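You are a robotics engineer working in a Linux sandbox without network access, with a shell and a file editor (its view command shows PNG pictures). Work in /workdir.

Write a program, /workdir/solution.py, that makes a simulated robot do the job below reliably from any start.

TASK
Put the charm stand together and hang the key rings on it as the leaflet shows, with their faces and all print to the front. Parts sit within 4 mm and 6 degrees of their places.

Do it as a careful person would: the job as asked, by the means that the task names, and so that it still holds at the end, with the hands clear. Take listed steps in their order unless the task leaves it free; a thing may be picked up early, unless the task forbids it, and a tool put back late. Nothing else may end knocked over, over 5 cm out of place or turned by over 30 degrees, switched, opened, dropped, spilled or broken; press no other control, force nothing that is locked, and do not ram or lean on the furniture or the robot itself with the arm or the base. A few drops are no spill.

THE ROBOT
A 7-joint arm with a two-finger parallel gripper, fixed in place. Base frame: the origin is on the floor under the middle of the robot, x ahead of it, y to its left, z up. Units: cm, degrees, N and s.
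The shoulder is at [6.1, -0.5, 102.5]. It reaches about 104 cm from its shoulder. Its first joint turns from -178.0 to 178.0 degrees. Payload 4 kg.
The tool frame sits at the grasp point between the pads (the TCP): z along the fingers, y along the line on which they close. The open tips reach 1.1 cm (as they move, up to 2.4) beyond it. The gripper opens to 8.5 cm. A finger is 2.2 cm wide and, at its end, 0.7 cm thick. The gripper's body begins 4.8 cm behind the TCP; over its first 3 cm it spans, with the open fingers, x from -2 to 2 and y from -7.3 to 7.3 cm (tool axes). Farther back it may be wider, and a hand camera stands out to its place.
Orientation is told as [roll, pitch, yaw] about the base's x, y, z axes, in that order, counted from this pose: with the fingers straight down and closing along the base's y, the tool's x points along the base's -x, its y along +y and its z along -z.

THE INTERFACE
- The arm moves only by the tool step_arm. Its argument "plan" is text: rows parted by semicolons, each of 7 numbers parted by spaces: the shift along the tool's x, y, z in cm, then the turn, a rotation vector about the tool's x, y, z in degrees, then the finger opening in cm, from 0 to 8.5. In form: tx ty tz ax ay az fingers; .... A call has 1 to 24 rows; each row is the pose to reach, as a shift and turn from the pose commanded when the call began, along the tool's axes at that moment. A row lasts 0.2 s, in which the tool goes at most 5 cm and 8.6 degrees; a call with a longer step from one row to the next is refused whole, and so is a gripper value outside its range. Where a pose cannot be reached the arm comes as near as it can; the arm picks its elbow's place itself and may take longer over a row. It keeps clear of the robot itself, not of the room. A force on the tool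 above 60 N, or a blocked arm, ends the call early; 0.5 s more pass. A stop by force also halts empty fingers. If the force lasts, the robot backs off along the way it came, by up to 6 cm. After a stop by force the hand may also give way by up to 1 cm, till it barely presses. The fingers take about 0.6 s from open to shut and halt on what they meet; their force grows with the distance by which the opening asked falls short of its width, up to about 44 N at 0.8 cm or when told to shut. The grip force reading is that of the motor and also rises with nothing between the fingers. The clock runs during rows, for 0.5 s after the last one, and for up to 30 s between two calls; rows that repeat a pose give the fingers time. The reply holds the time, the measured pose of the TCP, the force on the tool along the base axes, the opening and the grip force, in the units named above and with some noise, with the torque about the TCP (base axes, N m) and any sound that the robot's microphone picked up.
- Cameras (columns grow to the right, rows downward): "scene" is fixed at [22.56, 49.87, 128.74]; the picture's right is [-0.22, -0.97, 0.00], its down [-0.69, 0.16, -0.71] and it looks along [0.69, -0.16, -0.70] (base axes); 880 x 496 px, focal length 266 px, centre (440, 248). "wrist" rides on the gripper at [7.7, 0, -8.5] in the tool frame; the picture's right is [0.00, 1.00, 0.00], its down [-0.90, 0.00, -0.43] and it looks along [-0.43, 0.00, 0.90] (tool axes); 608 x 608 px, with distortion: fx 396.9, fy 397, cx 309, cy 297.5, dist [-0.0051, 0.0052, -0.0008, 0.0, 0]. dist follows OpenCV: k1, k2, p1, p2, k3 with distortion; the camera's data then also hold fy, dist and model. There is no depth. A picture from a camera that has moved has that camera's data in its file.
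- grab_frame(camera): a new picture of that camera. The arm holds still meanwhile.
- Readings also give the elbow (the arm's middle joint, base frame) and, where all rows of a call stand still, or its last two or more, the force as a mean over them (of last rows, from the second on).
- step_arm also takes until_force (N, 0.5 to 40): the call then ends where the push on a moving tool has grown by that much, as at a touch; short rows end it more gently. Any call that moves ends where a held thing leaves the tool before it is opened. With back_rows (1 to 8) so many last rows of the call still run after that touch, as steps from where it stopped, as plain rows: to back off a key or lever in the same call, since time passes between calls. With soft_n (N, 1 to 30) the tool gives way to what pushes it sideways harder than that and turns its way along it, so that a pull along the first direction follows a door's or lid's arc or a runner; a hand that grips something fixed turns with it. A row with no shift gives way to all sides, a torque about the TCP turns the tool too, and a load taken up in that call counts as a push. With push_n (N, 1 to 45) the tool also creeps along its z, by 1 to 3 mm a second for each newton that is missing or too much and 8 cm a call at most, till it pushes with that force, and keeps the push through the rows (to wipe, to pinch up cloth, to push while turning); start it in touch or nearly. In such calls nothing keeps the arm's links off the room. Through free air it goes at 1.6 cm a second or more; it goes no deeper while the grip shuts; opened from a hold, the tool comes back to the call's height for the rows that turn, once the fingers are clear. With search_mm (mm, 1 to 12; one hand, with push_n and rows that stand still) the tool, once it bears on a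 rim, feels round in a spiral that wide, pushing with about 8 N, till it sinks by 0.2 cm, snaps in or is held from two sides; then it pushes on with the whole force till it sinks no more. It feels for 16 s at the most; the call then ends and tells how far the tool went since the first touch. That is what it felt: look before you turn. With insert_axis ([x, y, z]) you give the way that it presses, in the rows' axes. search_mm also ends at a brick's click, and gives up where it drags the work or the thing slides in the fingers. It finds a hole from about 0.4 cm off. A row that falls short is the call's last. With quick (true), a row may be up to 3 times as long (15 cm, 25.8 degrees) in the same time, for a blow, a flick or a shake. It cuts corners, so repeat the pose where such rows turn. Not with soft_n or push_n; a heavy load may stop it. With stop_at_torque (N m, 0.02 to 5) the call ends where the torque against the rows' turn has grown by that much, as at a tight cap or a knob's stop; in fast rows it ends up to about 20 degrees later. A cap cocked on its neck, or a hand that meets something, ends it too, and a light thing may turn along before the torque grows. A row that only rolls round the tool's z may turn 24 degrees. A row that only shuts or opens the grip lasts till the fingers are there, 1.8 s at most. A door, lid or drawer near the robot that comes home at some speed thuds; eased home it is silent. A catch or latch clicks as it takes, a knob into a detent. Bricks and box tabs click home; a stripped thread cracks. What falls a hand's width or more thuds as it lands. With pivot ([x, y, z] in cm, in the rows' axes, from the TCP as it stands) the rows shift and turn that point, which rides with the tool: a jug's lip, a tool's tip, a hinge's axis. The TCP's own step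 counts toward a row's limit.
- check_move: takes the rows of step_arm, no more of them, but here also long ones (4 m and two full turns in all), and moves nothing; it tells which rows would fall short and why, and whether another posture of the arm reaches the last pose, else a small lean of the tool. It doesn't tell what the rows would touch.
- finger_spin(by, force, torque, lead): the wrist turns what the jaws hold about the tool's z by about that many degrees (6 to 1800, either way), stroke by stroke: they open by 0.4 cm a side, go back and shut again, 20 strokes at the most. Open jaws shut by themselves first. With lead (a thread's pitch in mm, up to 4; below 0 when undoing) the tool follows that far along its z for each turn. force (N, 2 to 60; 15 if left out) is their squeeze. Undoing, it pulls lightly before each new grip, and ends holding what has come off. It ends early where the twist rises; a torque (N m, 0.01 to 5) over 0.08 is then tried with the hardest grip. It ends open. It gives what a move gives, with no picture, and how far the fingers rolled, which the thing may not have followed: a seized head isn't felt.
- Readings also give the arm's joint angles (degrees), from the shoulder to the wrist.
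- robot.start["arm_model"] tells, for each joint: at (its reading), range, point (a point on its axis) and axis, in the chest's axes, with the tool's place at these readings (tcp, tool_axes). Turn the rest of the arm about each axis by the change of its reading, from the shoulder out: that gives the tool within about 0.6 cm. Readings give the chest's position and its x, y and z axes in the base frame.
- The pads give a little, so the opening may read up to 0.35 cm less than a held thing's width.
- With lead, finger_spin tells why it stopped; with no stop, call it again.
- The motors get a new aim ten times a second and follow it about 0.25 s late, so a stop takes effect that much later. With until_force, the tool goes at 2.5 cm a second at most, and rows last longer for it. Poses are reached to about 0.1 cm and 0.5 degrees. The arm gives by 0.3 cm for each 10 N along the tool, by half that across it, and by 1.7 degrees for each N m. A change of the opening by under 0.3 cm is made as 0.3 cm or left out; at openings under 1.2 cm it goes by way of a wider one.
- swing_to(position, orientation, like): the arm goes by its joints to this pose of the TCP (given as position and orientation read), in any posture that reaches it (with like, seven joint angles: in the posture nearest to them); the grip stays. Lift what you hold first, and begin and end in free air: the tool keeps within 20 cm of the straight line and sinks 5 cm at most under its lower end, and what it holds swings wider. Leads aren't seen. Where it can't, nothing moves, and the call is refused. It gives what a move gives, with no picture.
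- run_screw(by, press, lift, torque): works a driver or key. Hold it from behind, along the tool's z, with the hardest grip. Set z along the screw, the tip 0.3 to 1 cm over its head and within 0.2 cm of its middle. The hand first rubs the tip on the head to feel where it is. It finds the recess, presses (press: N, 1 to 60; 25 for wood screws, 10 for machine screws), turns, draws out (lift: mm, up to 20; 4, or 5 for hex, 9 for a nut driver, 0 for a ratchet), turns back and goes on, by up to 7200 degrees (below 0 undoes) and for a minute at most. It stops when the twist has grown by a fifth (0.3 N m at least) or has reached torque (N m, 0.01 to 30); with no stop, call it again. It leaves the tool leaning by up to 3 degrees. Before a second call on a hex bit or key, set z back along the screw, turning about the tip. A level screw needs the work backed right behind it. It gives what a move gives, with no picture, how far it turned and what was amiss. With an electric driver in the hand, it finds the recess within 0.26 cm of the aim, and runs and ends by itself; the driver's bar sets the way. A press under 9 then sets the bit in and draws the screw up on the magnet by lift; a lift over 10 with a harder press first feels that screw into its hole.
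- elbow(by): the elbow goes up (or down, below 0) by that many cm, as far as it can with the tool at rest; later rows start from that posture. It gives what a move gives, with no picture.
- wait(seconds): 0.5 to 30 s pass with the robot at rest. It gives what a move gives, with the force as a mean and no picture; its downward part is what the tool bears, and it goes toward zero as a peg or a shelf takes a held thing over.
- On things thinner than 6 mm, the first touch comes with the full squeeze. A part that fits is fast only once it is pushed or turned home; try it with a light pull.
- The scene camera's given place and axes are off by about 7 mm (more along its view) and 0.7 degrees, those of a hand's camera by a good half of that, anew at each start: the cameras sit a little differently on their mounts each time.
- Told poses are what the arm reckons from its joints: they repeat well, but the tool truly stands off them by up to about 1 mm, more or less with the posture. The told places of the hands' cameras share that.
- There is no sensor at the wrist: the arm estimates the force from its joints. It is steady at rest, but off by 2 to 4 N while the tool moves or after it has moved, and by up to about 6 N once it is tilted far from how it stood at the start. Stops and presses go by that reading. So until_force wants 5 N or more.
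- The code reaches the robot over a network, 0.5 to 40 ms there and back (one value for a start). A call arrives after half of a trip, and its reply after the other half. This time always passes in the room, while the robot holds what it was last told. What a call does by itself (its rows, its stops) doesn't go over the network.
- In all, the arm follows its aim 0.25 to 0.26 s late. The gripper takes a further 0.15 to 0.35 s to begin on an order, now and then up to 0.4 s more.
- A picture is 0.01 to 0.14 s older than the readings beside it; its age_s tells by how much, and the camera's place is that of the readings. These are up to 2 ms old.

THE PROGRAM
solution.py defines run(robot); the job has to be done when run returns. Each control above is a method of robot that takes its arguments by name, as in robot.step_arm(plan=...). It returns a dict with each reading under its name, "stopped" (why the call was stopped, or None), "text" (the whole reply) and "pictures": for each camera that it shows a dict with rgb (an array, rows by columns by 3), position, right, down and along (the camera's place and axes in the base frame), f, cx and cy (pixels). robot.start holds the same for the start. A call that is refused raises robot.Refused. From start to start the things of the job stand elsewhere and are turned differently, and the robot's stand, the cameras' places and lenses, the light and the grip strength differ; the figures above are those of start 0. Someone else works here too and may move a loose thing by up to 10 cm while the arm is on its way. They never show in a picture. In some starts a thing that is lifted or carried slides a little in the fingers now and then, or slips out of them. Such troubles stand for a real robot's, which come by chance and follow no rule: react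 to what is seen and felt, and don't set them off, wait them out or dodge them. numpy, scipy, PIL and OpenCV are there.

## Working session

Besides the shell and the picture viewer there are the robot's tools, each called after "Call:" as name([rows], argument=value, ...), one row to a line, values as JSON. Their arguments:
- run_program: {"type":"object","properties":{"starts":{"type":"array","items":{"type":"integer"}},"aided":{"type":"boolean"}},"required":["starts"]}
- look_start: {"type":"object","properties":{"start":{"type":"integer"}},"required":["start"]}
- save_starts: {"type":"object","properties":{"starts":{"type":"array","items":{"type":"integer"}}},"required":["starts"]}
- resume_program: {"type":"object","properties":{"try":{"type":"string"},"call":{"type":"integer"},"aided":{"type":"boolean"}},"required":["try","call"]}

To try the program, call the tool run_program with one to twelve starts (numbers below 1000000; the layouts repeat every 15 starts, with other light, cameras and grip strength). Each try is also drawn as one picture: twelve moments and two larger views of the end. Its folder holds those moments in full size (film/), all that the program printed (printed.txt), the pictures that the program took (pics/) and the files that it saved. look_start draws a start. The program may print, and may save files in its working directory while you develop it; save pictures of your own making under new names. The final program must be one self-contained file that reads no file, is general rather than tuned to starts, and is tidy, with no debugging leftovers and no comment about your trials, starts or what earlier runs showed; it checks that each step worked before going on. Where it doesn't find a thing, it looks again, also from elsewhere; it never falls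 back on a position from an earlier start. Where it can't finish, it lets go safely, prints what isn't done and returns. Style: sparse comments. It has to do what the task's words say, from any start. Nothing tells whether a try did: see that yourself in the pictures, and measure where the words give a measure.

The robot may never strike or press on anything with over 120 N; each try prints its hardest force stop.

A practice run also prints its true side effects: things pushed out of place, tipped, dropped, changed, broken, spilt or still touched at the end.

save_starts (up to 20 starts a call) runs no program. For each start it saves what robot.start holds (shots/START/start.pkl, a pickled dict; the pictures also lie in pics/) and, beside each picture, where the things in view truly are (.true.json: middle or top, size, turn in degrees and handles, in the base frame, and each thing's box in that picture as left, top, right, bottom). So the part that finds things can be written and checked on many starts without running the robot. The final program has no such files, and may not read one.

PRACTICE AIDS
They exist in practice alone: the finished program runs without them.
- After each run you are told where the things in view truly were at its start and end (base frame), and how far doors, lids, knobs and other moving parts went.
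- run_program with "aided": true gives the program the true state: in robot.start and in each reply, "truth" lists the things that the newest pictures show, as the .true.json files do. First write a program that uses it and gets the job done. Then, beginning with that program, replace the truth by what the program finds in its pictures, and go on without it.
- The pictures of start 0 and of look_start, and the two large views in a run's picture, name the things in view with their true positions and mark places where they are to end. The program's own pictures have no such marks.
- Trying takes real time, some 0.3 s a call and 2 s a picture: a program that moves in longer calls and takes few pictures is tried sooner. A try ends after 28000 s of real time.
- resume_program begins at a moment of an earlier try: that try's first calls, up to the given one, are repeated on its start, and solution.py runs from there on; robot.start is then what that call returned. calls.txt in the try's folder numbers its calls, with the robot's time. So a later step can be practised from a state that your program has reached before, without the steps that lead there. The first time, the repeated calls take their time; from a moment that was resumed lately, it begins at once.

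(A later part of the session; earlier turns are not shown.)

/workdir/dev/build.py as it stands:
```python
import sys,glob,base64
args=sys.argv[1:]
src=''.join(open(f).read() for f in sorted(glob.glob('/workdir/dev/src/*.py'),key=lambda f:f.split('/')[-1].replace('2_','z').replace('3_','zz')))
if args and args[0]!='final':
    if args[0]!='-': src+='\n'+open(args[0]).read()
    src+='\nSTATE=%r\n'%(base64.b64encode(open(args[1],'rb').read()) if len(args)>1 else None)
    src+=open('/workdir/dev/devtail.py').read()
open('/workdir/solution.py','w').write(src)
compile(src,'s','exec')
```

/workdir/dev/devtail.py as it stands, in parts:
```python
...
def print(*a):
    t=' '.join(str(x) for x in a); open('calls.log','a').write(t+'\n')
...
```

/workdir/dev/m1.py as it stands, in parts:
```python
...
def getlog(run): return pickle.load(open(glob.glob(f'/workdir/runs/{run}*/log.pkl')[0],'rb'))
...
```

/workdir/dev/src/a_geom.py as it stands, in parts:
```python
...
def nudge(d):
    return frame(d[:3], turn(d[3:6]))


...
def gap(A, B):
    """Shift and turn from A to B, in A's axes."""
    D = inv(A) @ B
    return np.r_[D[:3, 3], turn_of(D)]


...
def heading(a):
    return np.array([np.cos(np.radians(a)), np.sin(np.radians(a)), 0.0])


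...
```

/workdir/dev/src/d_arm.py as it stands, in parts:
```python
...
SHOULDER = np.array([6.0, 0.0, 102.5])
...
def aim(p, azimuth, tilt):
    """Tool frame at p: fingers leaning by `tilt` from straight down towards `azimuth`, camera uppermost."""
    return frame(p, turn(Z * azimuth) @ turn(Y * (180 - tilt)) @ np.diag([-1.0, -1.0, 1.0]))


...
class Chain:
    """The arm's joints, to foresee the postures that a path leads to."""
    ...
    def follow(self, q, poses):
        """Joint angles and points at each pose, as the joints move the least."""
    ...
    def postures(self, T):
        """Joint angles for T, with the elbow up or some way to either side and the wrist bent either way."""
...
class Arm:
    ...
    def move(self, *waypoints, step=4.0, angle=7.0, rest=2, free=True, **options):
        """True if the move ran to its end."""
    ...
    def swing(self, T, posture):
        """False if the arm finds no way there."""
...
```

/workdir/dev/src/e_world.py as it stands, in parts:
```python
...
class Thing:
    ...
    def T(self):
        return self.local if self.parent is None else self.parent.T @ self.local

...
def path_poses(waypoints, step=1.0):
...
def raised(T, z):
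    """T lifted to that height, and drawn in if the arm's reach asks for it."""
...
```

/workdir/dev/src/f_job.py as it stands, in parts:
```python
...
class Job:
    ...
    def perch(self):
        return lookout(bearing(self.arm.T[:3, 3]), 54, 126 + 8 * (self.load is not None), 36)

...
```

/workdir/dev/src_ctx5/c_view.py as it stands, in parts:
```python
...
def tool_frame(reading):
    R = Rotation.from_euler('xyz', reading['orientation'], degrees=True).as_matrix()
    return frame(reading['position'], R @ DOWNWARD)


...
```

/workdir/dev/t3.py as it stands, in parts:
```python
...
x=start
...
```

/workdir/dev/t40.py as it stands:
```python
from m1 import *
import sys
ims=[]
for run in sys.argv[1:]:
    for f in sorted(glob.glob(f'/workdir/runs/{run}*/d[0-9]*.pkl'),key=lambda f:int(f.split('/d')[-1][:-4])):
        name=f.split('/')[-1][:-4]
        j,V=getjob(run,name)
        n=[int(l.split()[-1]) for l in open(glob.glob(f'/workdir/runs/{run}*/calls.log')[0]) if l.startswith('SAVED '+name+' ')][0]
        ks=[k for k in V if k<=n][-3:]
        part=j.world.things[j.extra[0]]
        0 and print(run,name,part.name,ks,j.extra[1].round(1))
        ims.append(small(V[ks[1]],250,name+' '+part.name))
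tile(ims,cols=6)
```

Call:
run_program(starts=[134,138], aided=true)

```text
start 134: the program ran to its end; ended at 507 s after 237 calls; force stops 0; side effects: stand cat2 is still touched; picture: runs/027_start134/film.png
truly, at the start (base frame, cm): slotted stand base middle [61.3, 37.9, 75.2], turned 60.0 degrees; stepped side panel middle [76.7, 20.1, 85.4], turned -49.0 degrees; stepped side panel middle [81.7, 14.4, 85.4], turned -49.0 degrees; peg rail middle [34.8, 38.4, 76.1], turned 32.0 degrees; peg rail middle [31.6, 43.5, 76.1], turned 32.0 degrees; header sign middle [27.8, 49.8, 78.4], turned 32.0 degrees; price tag middle [65.7, 7.5, 76.5], turned -20.0 degrees; pink clay dish middle [82.1, 3.6, 75.1], turned 70.0 degrees; green clay dish middle [68.1, -8.3, 75.1], turned -157.0 degrees; orange cat key ring middle [39.8, 20.5, 77.3], turned -42.0 degrees; green cat key ring middle [53.6, 8.0, 77.3], turned -42.0 degrees; orange cat key ring middle [44.4, 16.3, 77.3], turned -42.0 degrees; green cat key ring middle [49.0, 12.2, 77.3], turned -42.0 degrees; blue bear key ring middle [48.4, 20.8, 77.3], turned -42.0 degrees; yellow bear key ring middle [53.0, 16.6, 77.3], turned -42.0 degrees; blue bear key ring middle [57.6, 12.4, 77.3], turned -42.0 degrees
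truly, at the end (base frame, cm): slotted stand base middle [62.3, 38.2, 75.2], turned -13.0 degrees; stepped side panel middle [52.1, 43.7, 85.4], turned -13.0 degrees; stepped side panel middle [73.9, 38.6, 85.4], turned -13.0 degrees; peg rail middle [62.9, 40.8, 95.2], turned -13.0 degrees; peg rail middle [62.0, 37.0, 86.4], turned -13.0 degrees; header sign middle [63.8, 44.6, 97.5], turned -13.0 degrees; price tag middle [60.8, 31.8, 77.5], turned -13.0 degrees; pink clay dish middle [53.6, 32.6, 77.5], turned 113.0 degrees; green clay dish middle [67.9, -9.2, 75.1], turned -158.0 degrees; orange cat key ring middle [59.0, 36.9, 76.8], turned -100.0 degrees; green cat key ring middle [60.2, 35.8, 77.6], turned 27.0 degrees; orange cat key ring middle [32.7, 32.9, 119.2], turned -39.0 degrees; green cat key ring middle [49.0, 12.2, 77.3], turned -42.0 degrees; blue bear key ring middle [48.4, 20.8, 77.3], turned -42.0 degrees; yellow bear key ring middle [53.0, 16.6, 77.3], turned -42.0 degrees; blue bear key ring middle [57.6, 12.4, 77.3], turned -42.0 degrees

start 138: the program ran to its end; ended at 811 s after 356 calls; force stops 0; side effects: none; picture: runs/027_start138/film.png
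truly, at the start (base frame, cm): slotted stand base middle [56.7, 32.2, 75.2], turned 162.0 degrees; stepped side panel middle [76.2, 17.2, 85.4], turned -43.0 degrees; stepped side panel middle [81.7, 12.0, 85.4], turned -43.0 degrees; peg rail middle [35.5, 42.3, 76.1], turned 41.0 degrees; peg rail middle [31.5, 46.8, 76.1], turned 41.0 degrees; header sign middle [26.7, 52.3, 78.4], turned 41.0 degrees; price tag middle [68.2, 2.9, 76.5], turned -17.0 degrees; pink clay dish middle [58.6, -5.3, 75.1], turned 91.0 degrees; green clay dish middle [76.1, -4.4, 75.1], turned 163.0 degrees; orange cat key ring middle [37.2, 18.7, 77.3], turned -55.0 degrees; green cat key ring middle [47.8, 3.4, 77.3], turned -55.0 degrees; orange cat key ring middle [40.7, 13.6, 77.3], turned -55.0 degrees; green cat key ring middle [44.2, 8.5, 77.3], turned -55.0 degrees; blue bear key ring middle [45.7, 17.0, 77.3], turned -55.0 degrees; yellow bear key ring middle [49.2, 11.9, 77.3], turned -55.0 degrees; blue bear key ring middle [52.7, 6.8, 77.3], turned -55.0 degrees
truly, at the end (base frame, cm): slotted stand base middle [56.8, 32.5, 75.2], turned -19.0 degrees; stepped side panel middle [47.2, 39.0, 85.4], turned -19.0 degrees; stepped side panel middle [68.4, 31.6, 85.4], turned -19.0 degrees; peg rail middle [57.7, 35.0, 95.2], turned -19.0 degrees; peg rail middle [56.4, 31.3, 86.4], turned -19.0 degrees; header sign middle [59.0, 38.7, 97.5], turned -19.0 degrees; price tag middle [54.6, 26.3, 77.5], turned -19.0 degrees; pink clay dish middle [59.6, 9.6, 75.1], turned 112.0 degrees; green clay dish middle [60.5, 24.4, 77.3], turned -171.0 degrees; orange cat key ring middle [43.4, 33.9, 78.2], turned 173.0 degrees; green cat key ring middle [63.3, 28.4, 84.5], turned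 -17.0 degrees; orange cat key ring middle [43.5, 16.7, 78.4], turned -38.0 degrees; green cat key ring middle [46.6, 13.6, 77.0], turned -47.0 degrees; blue bear key ring middle [45.7, 17.1, 77.3], turned -55.0 degrees; yellow bear key ring middle [49.5, 12.2, 77.3], turned -55.0 degrees; blue bear key ring middle [53.9, 32.8, 76.8], turned 170.0 degrees
```

```bash
cd /workdir; python3 dev/ends.py 027 | grep -v "INJECT\|slipped out" | cut -c1-200; cd dev; sed -i 's/small(V\[ks\[1\]\],300/small(V[ks[1]],250/; s/cols=5/cols=6/; s/^        print/        0 and print/' t40.py; python3 t40.py 027_start134 027_start138 026_start140 023_start126
```

```text
== 027_start134 11 steps 0 pushes False t=507
   rail3: 4 offs off [-0.04 -0.02 0.15 -0.21 0.23 0.2 ]
   pink5:  ! DROP pink dish [54.8 33.8 78.8]
   green6:  ! DROP green dish [68.1 -8.3 77.5]
   price7: load [ 0.14 0.01 -1.56 -0. -3.84 -0.04] 0.61 123 5.0 SLID
   orange8:  ! DROP orange key ring [54.8 37.9 82.3]
   green9:  ! DROP green key ring [59.2 34.8 82.4]
   orange10:  ! again
   orange10: look base [-0.05 0.01 -0.01 -0. -0.02 0.06] 0.44 643
   orange10: look base [-0.05 0.01 -0.01 -0. -0.02 0.06] 0.44 643 TROUBLE the base is not where it was
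   orange10:   #229 step_ t=507 p=[32.22, 32.27, 120.95] w=3.68 F=[0, 1, 0] q=[103, 52, 147, 96, 108, -117, -114] out of reach, approached as far as the arm can: row 7 (row 7: the arm would meet the r
   orange10:  #229 step_ t=507 p=[32.22, 32.27, 120.95] w=3.68 F=[0, 1, 0] q=[103, 52, 147, 96, 108, -117, -114] out of reach, approached as far as the arm can: row 7 (row 7: the arm would meet the ro
== 027_start138 19 steps 0 pushes False t=811
   header4: 4 offs off [-0.04 -0.03 1.73 -0.18 -0.04 0.2 ]
   pink5:  ! DROP pink dish [53.4 20.8 80.2]
   green6:  ! DROP green dish [59.5 23.4 81.1]
   price7: 4 offs off [-0. 0.06 1.49 -0.32 0.03 -0.21]
   price7:  ! again
   price7: load [-0.07 -0.01 -1.13 0.03 -3.87 0.07] 0.7 123 5.16 SLID
   orange8:  ! DROP orange key ring [49.3 33.2 82.7]
   green9:  ! DROP green key ring [50.6 23.1 83.1]
   orange10:  ! DROP orange key ring [53.5 23.9 82.8]
   green11: load [-0.01 0. -0.43 -0.06 2.34 0.05] 0.92 250 3.72 SLID
   green11:  ! again
   green11: look base [ 0.11 -0.24 -0.02 0.14 -0.02 -0.89] 0.45 607
   green11: look base [ 0.11 -0.24 -0.02 0.14 -0.02 -0.89] 0.45 607 TROUBLE the base is not where it was
   green11: load [ -0.04 -0.01 -1. -0. -12.11 0. ] 0.87 276 3.56 SLID
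   blue12:   #309 step_ t=743 p=[49.34, 32.97, 94.94] w=5.01 F=[-1, 1, 2] q= heard: thud
   blue12:  ! DROP blue key ring [49.9 34.5 91.3]
   yellow13: seen yellow key ring [ 0.03 0. -0.14 0.33 -1.02 -0.08] 0.82 412 TROUBLE the yellow key ring was not gripped
   yellow14: seen yellow key ring [ 0.04 0.05 -0.19 0.85 -1.06 -0.15] 0.83 413 TROUBLE the yellow key ring was not gripped
   yellow15: seen yellow key ring [ 0.04 0.02 -0.21 0.6 -0.9 0.22] 0.83 412 TROUBLE the yellow key ring was not gripped
   yellow16: seen yellow key ring [ 0.04 0.05 -0.2 0.99 -0.97 0.18] 0.85 413 TROUBLE the yellow key ring was not gripped
   yellow17: seen yellow key ring [ 0.05 -0.02 -0.13 0.23 -1.07 0.29] 0.84 413 TROUBLE the yellow key ring was not gripped
   yellow18: seen yellow key ring [ 0.03 0.05 -0.15 0.87 -1.14 0.12] 0.83 418 TROUBLE the yellow key ring was not gripped
   yellow18: TROUBLE the yellow key ring was not gripped TROUBLE end the yellow key ring was not gripped
```

View /workdir/pics/a.png

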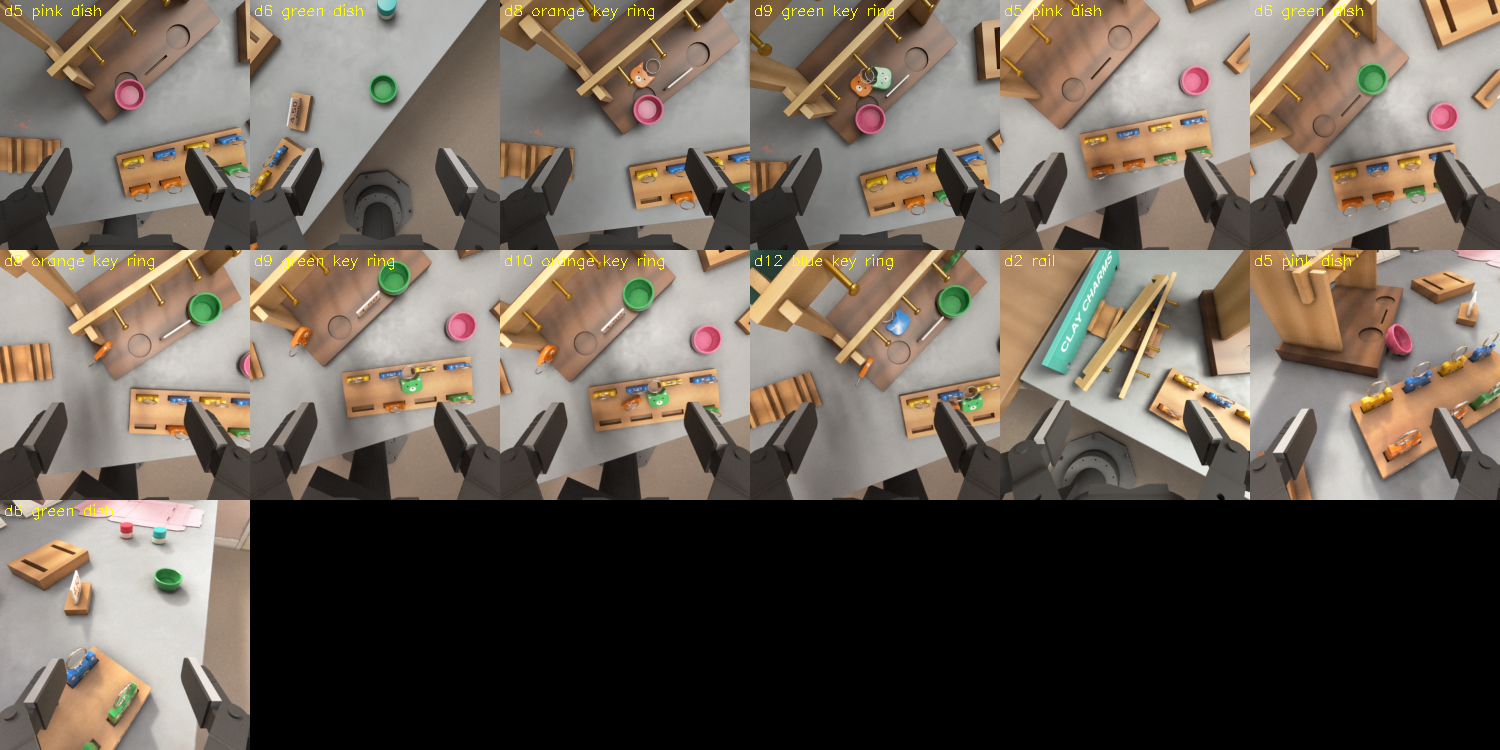

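```bash
cd /workdir/dev; sed -n '/TROUBLE the base/,$p' ../runs/027_start134/calls.log | cut -c1-130; cat > t43.py <<'E'
from m1 import *
for run in sys.argv[1:]:
    L=getlog(run); ch=Chain(L[0][2]); last=L[0][2]; n=0
    for i,(nm,k,r) in enumerate(L):
        if nm=='step_arm' and not r['stopped']:
            rows=np.array([list(map(float,x.split())) for x in k['plan'].split(';')]); T=tool_frame(last)
            poses=path_poses([T]+[T@nudge(x[:6]) for x in rows],3)
            A,_=ch.follow(np.array(last['joint angles'],float),poses+poses[-1:]); e=A[-1]-r['joint angles']; n+=1
            if np.abs(e).max()>12: print(run,i,np.round(last['joint angles']).astype(int),'->',np.round(r['joint angles']).astype(int),'err',e.round().astype(int),'min|q2| %.0f step %.0f'%(np.abs(A[:,1]).min(),np.abs(np.diff(A,axis=0)).max()))
        if 'position' in r: last=r
E
python3 t43.py 027_start134 026_start131 026_start138 026_start136
```

```text
TROUBLE the base is not where it was
  #226 step_ t=500 p=[55.65, 28.03, 118.54] w=3.68 F=[-2, 2, -1] q=[62, 14, 53, 80, 146, -61, -141] 
ease -1.13 [ 1.    1.    1.    1.    1.    1.    1.    1.    1.    0.77  0.74 -0.29]
  #227 step_ t=501 p=[53.08, 26.53, 121.42] w=3.68 F=[0, 0, 0] q= 
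  #228 swing t=504 p=[51.95, 25.92, 122.64] w=3.68 F=[-2, 2, -1] q=[96, 24, 103, 81, 136, -72, -147] 
  #229 step_ t=507 p=[32.22, 32.27, 120.95] w=3.68 F=[0, 1, 0] q=[103, 52, 147, 96, 108, -117, -114] out of reach, approached as f
TROUBLE end the arm was stopped on its way
SAVED end at call 229
027_start134 30 [79  5 39 95 -6 46  6] -> [  -8   44   -9  104 -102   27  138] err [21  1 32  1 -4 19 -8] min|q2| 5 step 8
027_start134 81 [ 58  58  64  47 -45  86 -30] -> [ 90  28  32 127 -10   7 -23] err [  8   3  12   0 -42   3  41] min|q2| 29 step 9
027_start134 102 [ 63  49  44  45 -13  77 -48] -> [  97   29   16  117   57   23 -104] err [ 20   5  30   1 -49  -9  46] min|q2| 25 step 7
027_start134 137 [ 103   34   38  132   91   26 -155] -> [ -13   36 -100   92   60   68  -45] err [ 80 -31 125   2 -64 -22  49] min|q2| 3 step 14
027_start134 147 [-13  28   9 104 -54  29  79] -> [-63  41 -21 105 -56  45 128] err [ 11  -2  17   1 -10   9   7] min|q2| 28 step 8
027_start134 149 [-63  41 -21 105 -56  45 128] -> [ 18  26  37  97 -26  44  23] err [ -9  -2 -14  -1  10  -2  -9] min|q2| 22 step 12
027_start134 183 [  33   28   15   88  139  -54 -102] -> [-16  40 -18 107 122 -47 -49] err [ 14  -2  21   1 -10 -11   7] min|q2| 28 step 8
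027_start134 185 [-16  40 -18 107 122 -47 -49] -> [  28    5   17  103  146  -41 -131] err [-20   0 -23  -1   4   2  -4] min|q2| 6 step 9
027_start134 211 [110  54  61 106   9  29 -87] -> [ 36  27  35 136  86 -33 -52] err [ 9  3 12  0  1 -7 -1] min|q2| 28 step 7
027_start134 229 [  96   24  103   81  137  -73 -147] -> [ 103   52  148   97  108 -118 -115] err [ 40 -20  -9   2  24  36 -18] min|q2| 23 step 5
026_start131 92 [ 47  59  45  33 -32  87 -35] -> [ 97  38  37 118  24   8 -72] err [  4   2   6   1 -37  -1  36] min|q2| 24 step 14
026_start131 392 [-82 -21 -53 101 -34  65  34] -> [-82 -52 -24 113 -62 117  82] err [ 47  11 -11  -2   4 -31 -20] min|q2| 21 step 4
026_start138 61 [  63   74   -6   30 -125  -89   73] -> [-39  63 -52  84   0  20  66] err [ -2   3  -5   0  14   1 -11] min|q2| 26 step 15
026_start138 88 [  45   55  -32   71 -157  -70  -36] -> [   7   31  -52   83 -163  -72 -127] err [ 22  -8  38   1 -21   2  17] min|q2| 19 step 4
026_start138 140 [-41  44 -36 122 -24 -12  60] -> [  59   60  -14   51   47   82 -113] err [ 27  10  81   2 -73  -7  35] min|q2| 3 step 48
026_start138 157 [-43  69 -61  81  60  32   5] -> [  65   50    1   70   32   77 -125] err [-14   4 -30  -1  20  11 -12] min|q2| 11 step 10
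026_start138 175 [126 -87 104  76  27  52  78] -> [  85   40   24   78 -137  -73   72] err [ 11   5  22   0 -15   6  10] min|q2| 1 step 35
026_start138 185 [  85   66   23   67 -145  -72   56] -> [ 77  29  65 141 -85  32  93] err [-48 -11 -65  -2  36 -29 -38] min|q2| 18 step 23
026_start138 200 [ 86  80  92  49 -44  83 -70] -> [ 32  27  44 141  81 -36 -47] err [-57  -1 -75  -2 -59  30  60] min|q2| 17 step 22
026_start138 230 [ 94  64  75  78 -28  64 -66] -> [ 24  31  47 134  91 -43 -50] err [-66   1 -90  -3 -38  46  41] min|q2| 14 step 22
026_start138 275 [90 -9 38 98 11 60 -9] -> [146 -47 168 143  51 -53  14] err [-18  -8 -27   1 -19  14  24] min|q2| 9 step 10
026_start138 277 [146 -47 168 143  51 -53  14] -> [139 -62 159 141  42 -53  34] err [  9   3  12   0   6  -8 -11] min|q2| 47 step 3
026_start138 281 [134 -56 152 142  40 -47  33] -> [175 -33  96 135 -82 -81  49] err [ -88  114   -1  -90   50  165 -122] min|q2| 0 step 18
026_start138 282 [175 -33  96 135 -82 -81  49] -> [175 -33  96 135 -82 -81  49] err [ 54 -36  34 -89  -1 -25  17] min|q2| 33 step 7
026_start138 283 [175 -33  96 135 -82 -81  49] -> [175 -33  96 135 -82 -81  49] err [ 54 -36  34 -89  -1 -25  17] min|q2| 33 step 7
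026_start138 284 [175 -33  96 135 -82 -81  49] -> [175 -33  96 135 -82 -81  49] err [ 54 -36  34 -89  -1 -25  17] min|q2| 33 step 7
026_start138 285 [175 -33  96 135 -82 -81  49] -> [175 -33  96 135 -82 -81  49] err [ 54 -36  34 -89  -1 -25  17] min|q2| 33 step 7
026_start138 286 [175 -33  96 135 -82 -81  49] -> [175 -33  96 135 -82 -81  49] err [ 54 -36  34 -89  -1 -25  17] min|q2| 33 step 7
026_start136 96 [ 66  51  52  43 -19  80 -47] -> [  81   22   -5  131   96   20 -125] err [ 36   4  47   2 -95 -22  93] min|q2| 22 step 8
026_start136 102 [  79   28   -3  127  106   19 -133] -> [ 62  10 -25 121  50  31 -76] err [12 -1 14  0 -4 -2  4] min|q2| 8 step 11
026_start136 103 [ 62  10 -25 121  50  31 -76] -> [-34  68 -87 140  83  21  -7] err [ 18 -34  46   1  15 -49 -12] min|q2| 3 step 21
026_start136 109 [ 17  -7 -45  96 -10  60  10] -> [110  -3   7 133  60  37 -95] err [-118  -47 -111    8  -96  -34   60] min|q2| 7 step 5
026_start136 110 [110  -3   7 133  60  37 -95] -> [139 -13  48  99  17  60 -15] err [-20   4 -13  -1  -8  -1   7] min|q2| 3 step 11
```

```bash
cd /workdir; cat > dev/x10.py <<'E'
def run(robot):
    j=Job(robot); arm=j.arm
    arm.move(raised(arm.T,116)); arm.swing(j.perch(),arm.chain.postures(j.perch())[0])
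    def chk(ws):
        r=robot.check_move(plan='; '.join(' '.join('%.3f'%v for v in (*gap(arm.T,T),8)) for T in ws)); print({k:v for k,v in r.items() if k!='text'}.keys(),r['text'])
    chk([aim((60,10,90),0,30),aim((60,30,90),90,30)])
    chk([aim((60,10,90),0,30),aim((60,30,90),90,30),aim((60,30,90),170,10),aim((60,30,90),260,10)])
    chk([aim((60,10,90),0,30),aim((120,30,90),0,30),aim((60,10,90),0,30)])
    chk([aim((25,0,110),0,10)])
    S=aim(SHOULDER*(1,1,0)+heading(10)*64+Z*123,10,66); Q=arm.chain.postures(S); print(np.round(Q[0]),np.round(Q[7]))
    for q in (Q[0],Q[7]*(1,1,1,1,0,1,0)+(0,0,0,0,165,0,-165),Q[3],Q[4],Q[0]): print(arm.swing(S,q),arm.q)
E
python3 dev/build.py dev/x10.py
```

```text
(no output)
```

Call:
run_program(starts=[0], aided=true)

```text
start 0: the program ran to its end; ended at 43 s after 11 calls; force stops 0; side effects: none; picture: runs/028_start0/film.png
truly, at the start (base frame, cm): slotted stand base middle [64.3, 31.9, 75.2], turned -32.0 degrees; stepped side panel middle [84.2, 20.0, 85.4], turned -74.0 degrees; stepped side panel middle [86.2, 12.7, 85.4], turned -74.0 degrees; peg rail middle [43.1, 41.3, 76.1], turned 41.0 degrees; peg rail middle [39.1, 45.9, 76.1], turned 41.0 degrees; header sign middle [34.3, 51.4, 78.4], turned 41.0 degrees; price tag middle [69.1, 5.0, 76.5], turned -45.0 degrees; pink clay dish middle [73.6, -7.9, 75.1], turned -110.0 degrees; green clay dish middle [67.1, -2.8, 75.1], turned 66.0 degrees; orange cat key ring middle [44.4, 19.3, 77.3], turned -44.0 degrees; green cat key ring middle [57.7, 6.3, 77.3], turned -44.0 degrees; orange cat key ring middle [48.9, 14.9, 77.3], turned -44.0 degrees; green cat key ring middle [53.3, 10.6, 77.3], turned -44.0 degrees; blue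 bear key ring middle [53.1, 19.2, 77.3], turned -44.0 degrees; yellow bear key ring middle [57.5, 14.9, 77.3], turned -44.0 degrees; blue bear key ring middle [61.9, 10.5, 77.3], turned -44.0 degrees
truly, at the end (base frame, cm): slotted stand base middle [64.3, 31.9, 75.2], turned -32.0 degrees; stepped side panel middle [84.2, 20.0, 85.4], turned -74.0 degrees; stepped side panel middle [86.2, 12.7, 85.4], turned -74.0 degrees; peg rail middle [43.1, 41.3, 76.1], turned 41.0 degrees; peg rail middle [39.1, 45.9, 76.1], turned 41.0 degrees; header sign middle [34.3, 51.4, 78.4], turned 41.0 degrees; pink clay dish middle [73.6, -7.9, 75.1], turned -110.0 degrees; green clay dish middle [67.1, -2.8, 75.1], turned 66.0 degrees; orange cat key ring middle [44.4, 19.3, 77.3], turned -44.0 degrees; green cat key ring middle [57.7, 6.3, 77.3], turned -44.0 degrees; orange cat key ring middle [48.9, 14.9, 77.3], turned -44.0 degrees; green cat key ring middle [53.3, 10.6, 77.3], turned -44.0 degrees; blue bear key ring middle [53.1, 19.2, 77.3], turned -44.0 degrees; yellow bear key ring middle [57.5, 14.9, 77.3], turned -44.0 degrees; blue bear key ring middle [61.9, 10.5, 77.3], turned -44.0 degrees; yellow bear key ring middle [48.6, 23.5, 77.3], turned -44.0 degrees
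```

```bash
cd /workdir; cut -c1-420 runs/028*/calls.log
```

```text
  #1 step_ t=2 p=[52.53, -13.98, 116.0] w=8.53 F=[2, 0, 2] q= 
  #2 swing t=10 p=[56.47, -15.21, 114.62] w=8.53 F=[1, 0, 2] q=[-10, 4, 7, 94, -1, 45, 1] 
dict_keys(['stopped', 'every row is in reach', 'truth', 'pictures']) every row is in reach
dict_keys(['stopped', 'would fall short', 'truth', 'pictures']) would fall short: row 3, 4 (row 3: joint 6, 7 at its end (1 is at the shoulder); short by 0.2 cm and 20.0 degrees; another posture of the arm reaches the last pose)
dict_keys(['stopped', 'would fall short', 'truth', 'pictures']) would fall short: row 2, 3 (row 2: joint 4 at its end (1 is at the shoulder); short by 30.6 cm and 0.0 degrees; another posture of the arm reaches the last pose)
dict_keys(['stopped', 'every row is in reach', 'truth', 'pictures']) every row is in reach
[10.  7. -0. 98. -1.  8.  1.] [  10.    7.   -0.   98.  179.   -8. -179.]
  #7 swing t=13 p=[69.05, 11.11, 122.98] w=8.53 F=[2, -1, 3] q=[6, 7, -3, 98, 2, 7, -2] 
True [ 6.9  7.6 -3.4 98.4  2.7  7.9 -2.3]
  #8 swing t=22 p=[69.03, 11.12, 122.97] w=8.53 F=[0, 0, 1] q=[26, 7, 18, 98, 159, -8, -161] 
True [  26.2    7.4   18.7   98.8  159.6   -8.8 -161.1]
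  #9 swing t=34 p=[69.02, 11.1, 123.03] w=8.53 F=[1, 1, 4] q=[53, 9, 51, 99, -50, 13, 46] 
True [ 53.8   9.2  51.9  99.4 -50.7  13.1  46.6]
  #10 swing t=40 p=[68.98, 11.19, 123.11] w=8.53 F=[1, 0, 3] q=[-28, 11, -46, 97, 53, 12, -47] 
True [-28.3  11.7 -46.2  97.1  53.1  12.8 -47.7]
  #11 swing t=43 p=[69.06, 11.14, 123.04] w=8.53 F=[1, -2, 3] q=[6, 7, -3, 97, 0, 8, 0] 
True [ 6.4  7.7 -3.7 97.8  0.5  8.9  0.1]
```

```bash
cd /workdir; ls; ls dev dev/src; wc -l dev/src/*
```

```text
dev
pics
runs
shots
solution.py
start0
dev:
build.py
c2_old.py
data
devtail.py
ends.py
inject.py
leaf0.npy
leaflet0.npy
leaflet1.npy
leaflet10.npy
leaflet11.npy
leaflet12.npy
leaflet13.npy
leaflet14.npy
leaflet2.npy
leaflet3.npy
leaflet4.npy
leaflet5.npy
leaflet6.npy
leaflet7.npy
leaflet8.npy
leaflet9.npy
lib0.py
m1.py
m10.py
m2.py
m3.py
m4.py
m5.py
m6.py
m7.py
m8.py
m9.py
meas0.py
mont.py
mount0.npy
mount0_fine.npy
mount1.npy
mount10.npy
mount11.npy
mount12.npy
mount13.npy
mount14.npy
mount2.npy
mount3.npy
mount4.npy
mount5.npy
mount6.npy
mount7.npy
mount8.npy
mount9.npy
replay.py
score.py
slips.py
src
src_ctx5
t1.py
t10.py
t11.py
t12.py
t13.py
t2.py
t20.py
t21.py
t22.py
t23.py
t24.py
t25.py
t26.py
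t27.py
t3.py
t30.py
t31.py
t32.py
t32b.py
t33.py
t4.py
t40.py
t41.py
t42.py
t43.py
t5.py
t6.py
t7.py
t8.py
t9.py
world0.pkl
world1.pkl
world10.pkl
world11.pkl
world12.pkl
world13.pkl
world14.pkl
world2.pkl
world3.pkl
world4.pkl
world5.pkl
world6.pkl
world7.pkl
world8.pkl
world9.pkl
x1.py
x10.py
x2.py
x3.py
x4.py
x5.py
x6.py
x7.py
x8.py
x8b.py
x8s.py
x9.py
x9s.py
x_survey.py

dev/src:
a_geom.py
b_shapes.py
c2_find.py
c_view.py
d_arm.py
e2_ways.py
e3_drag.py
e_world.py
f_job.py
  174 dev/src/a_geom.py
  197 dev/src/b_shapes.py
  168 dev/src/c2_find.py
  183 dev/src/c_view.py
  164 dev/src/d_arm.py
  114 dev/src/e2_ways.py
  104 dev/src/e3_drag.py
  133 dev/src/e_world.py
  458 dev/src/f_job.py
 1695 total
```

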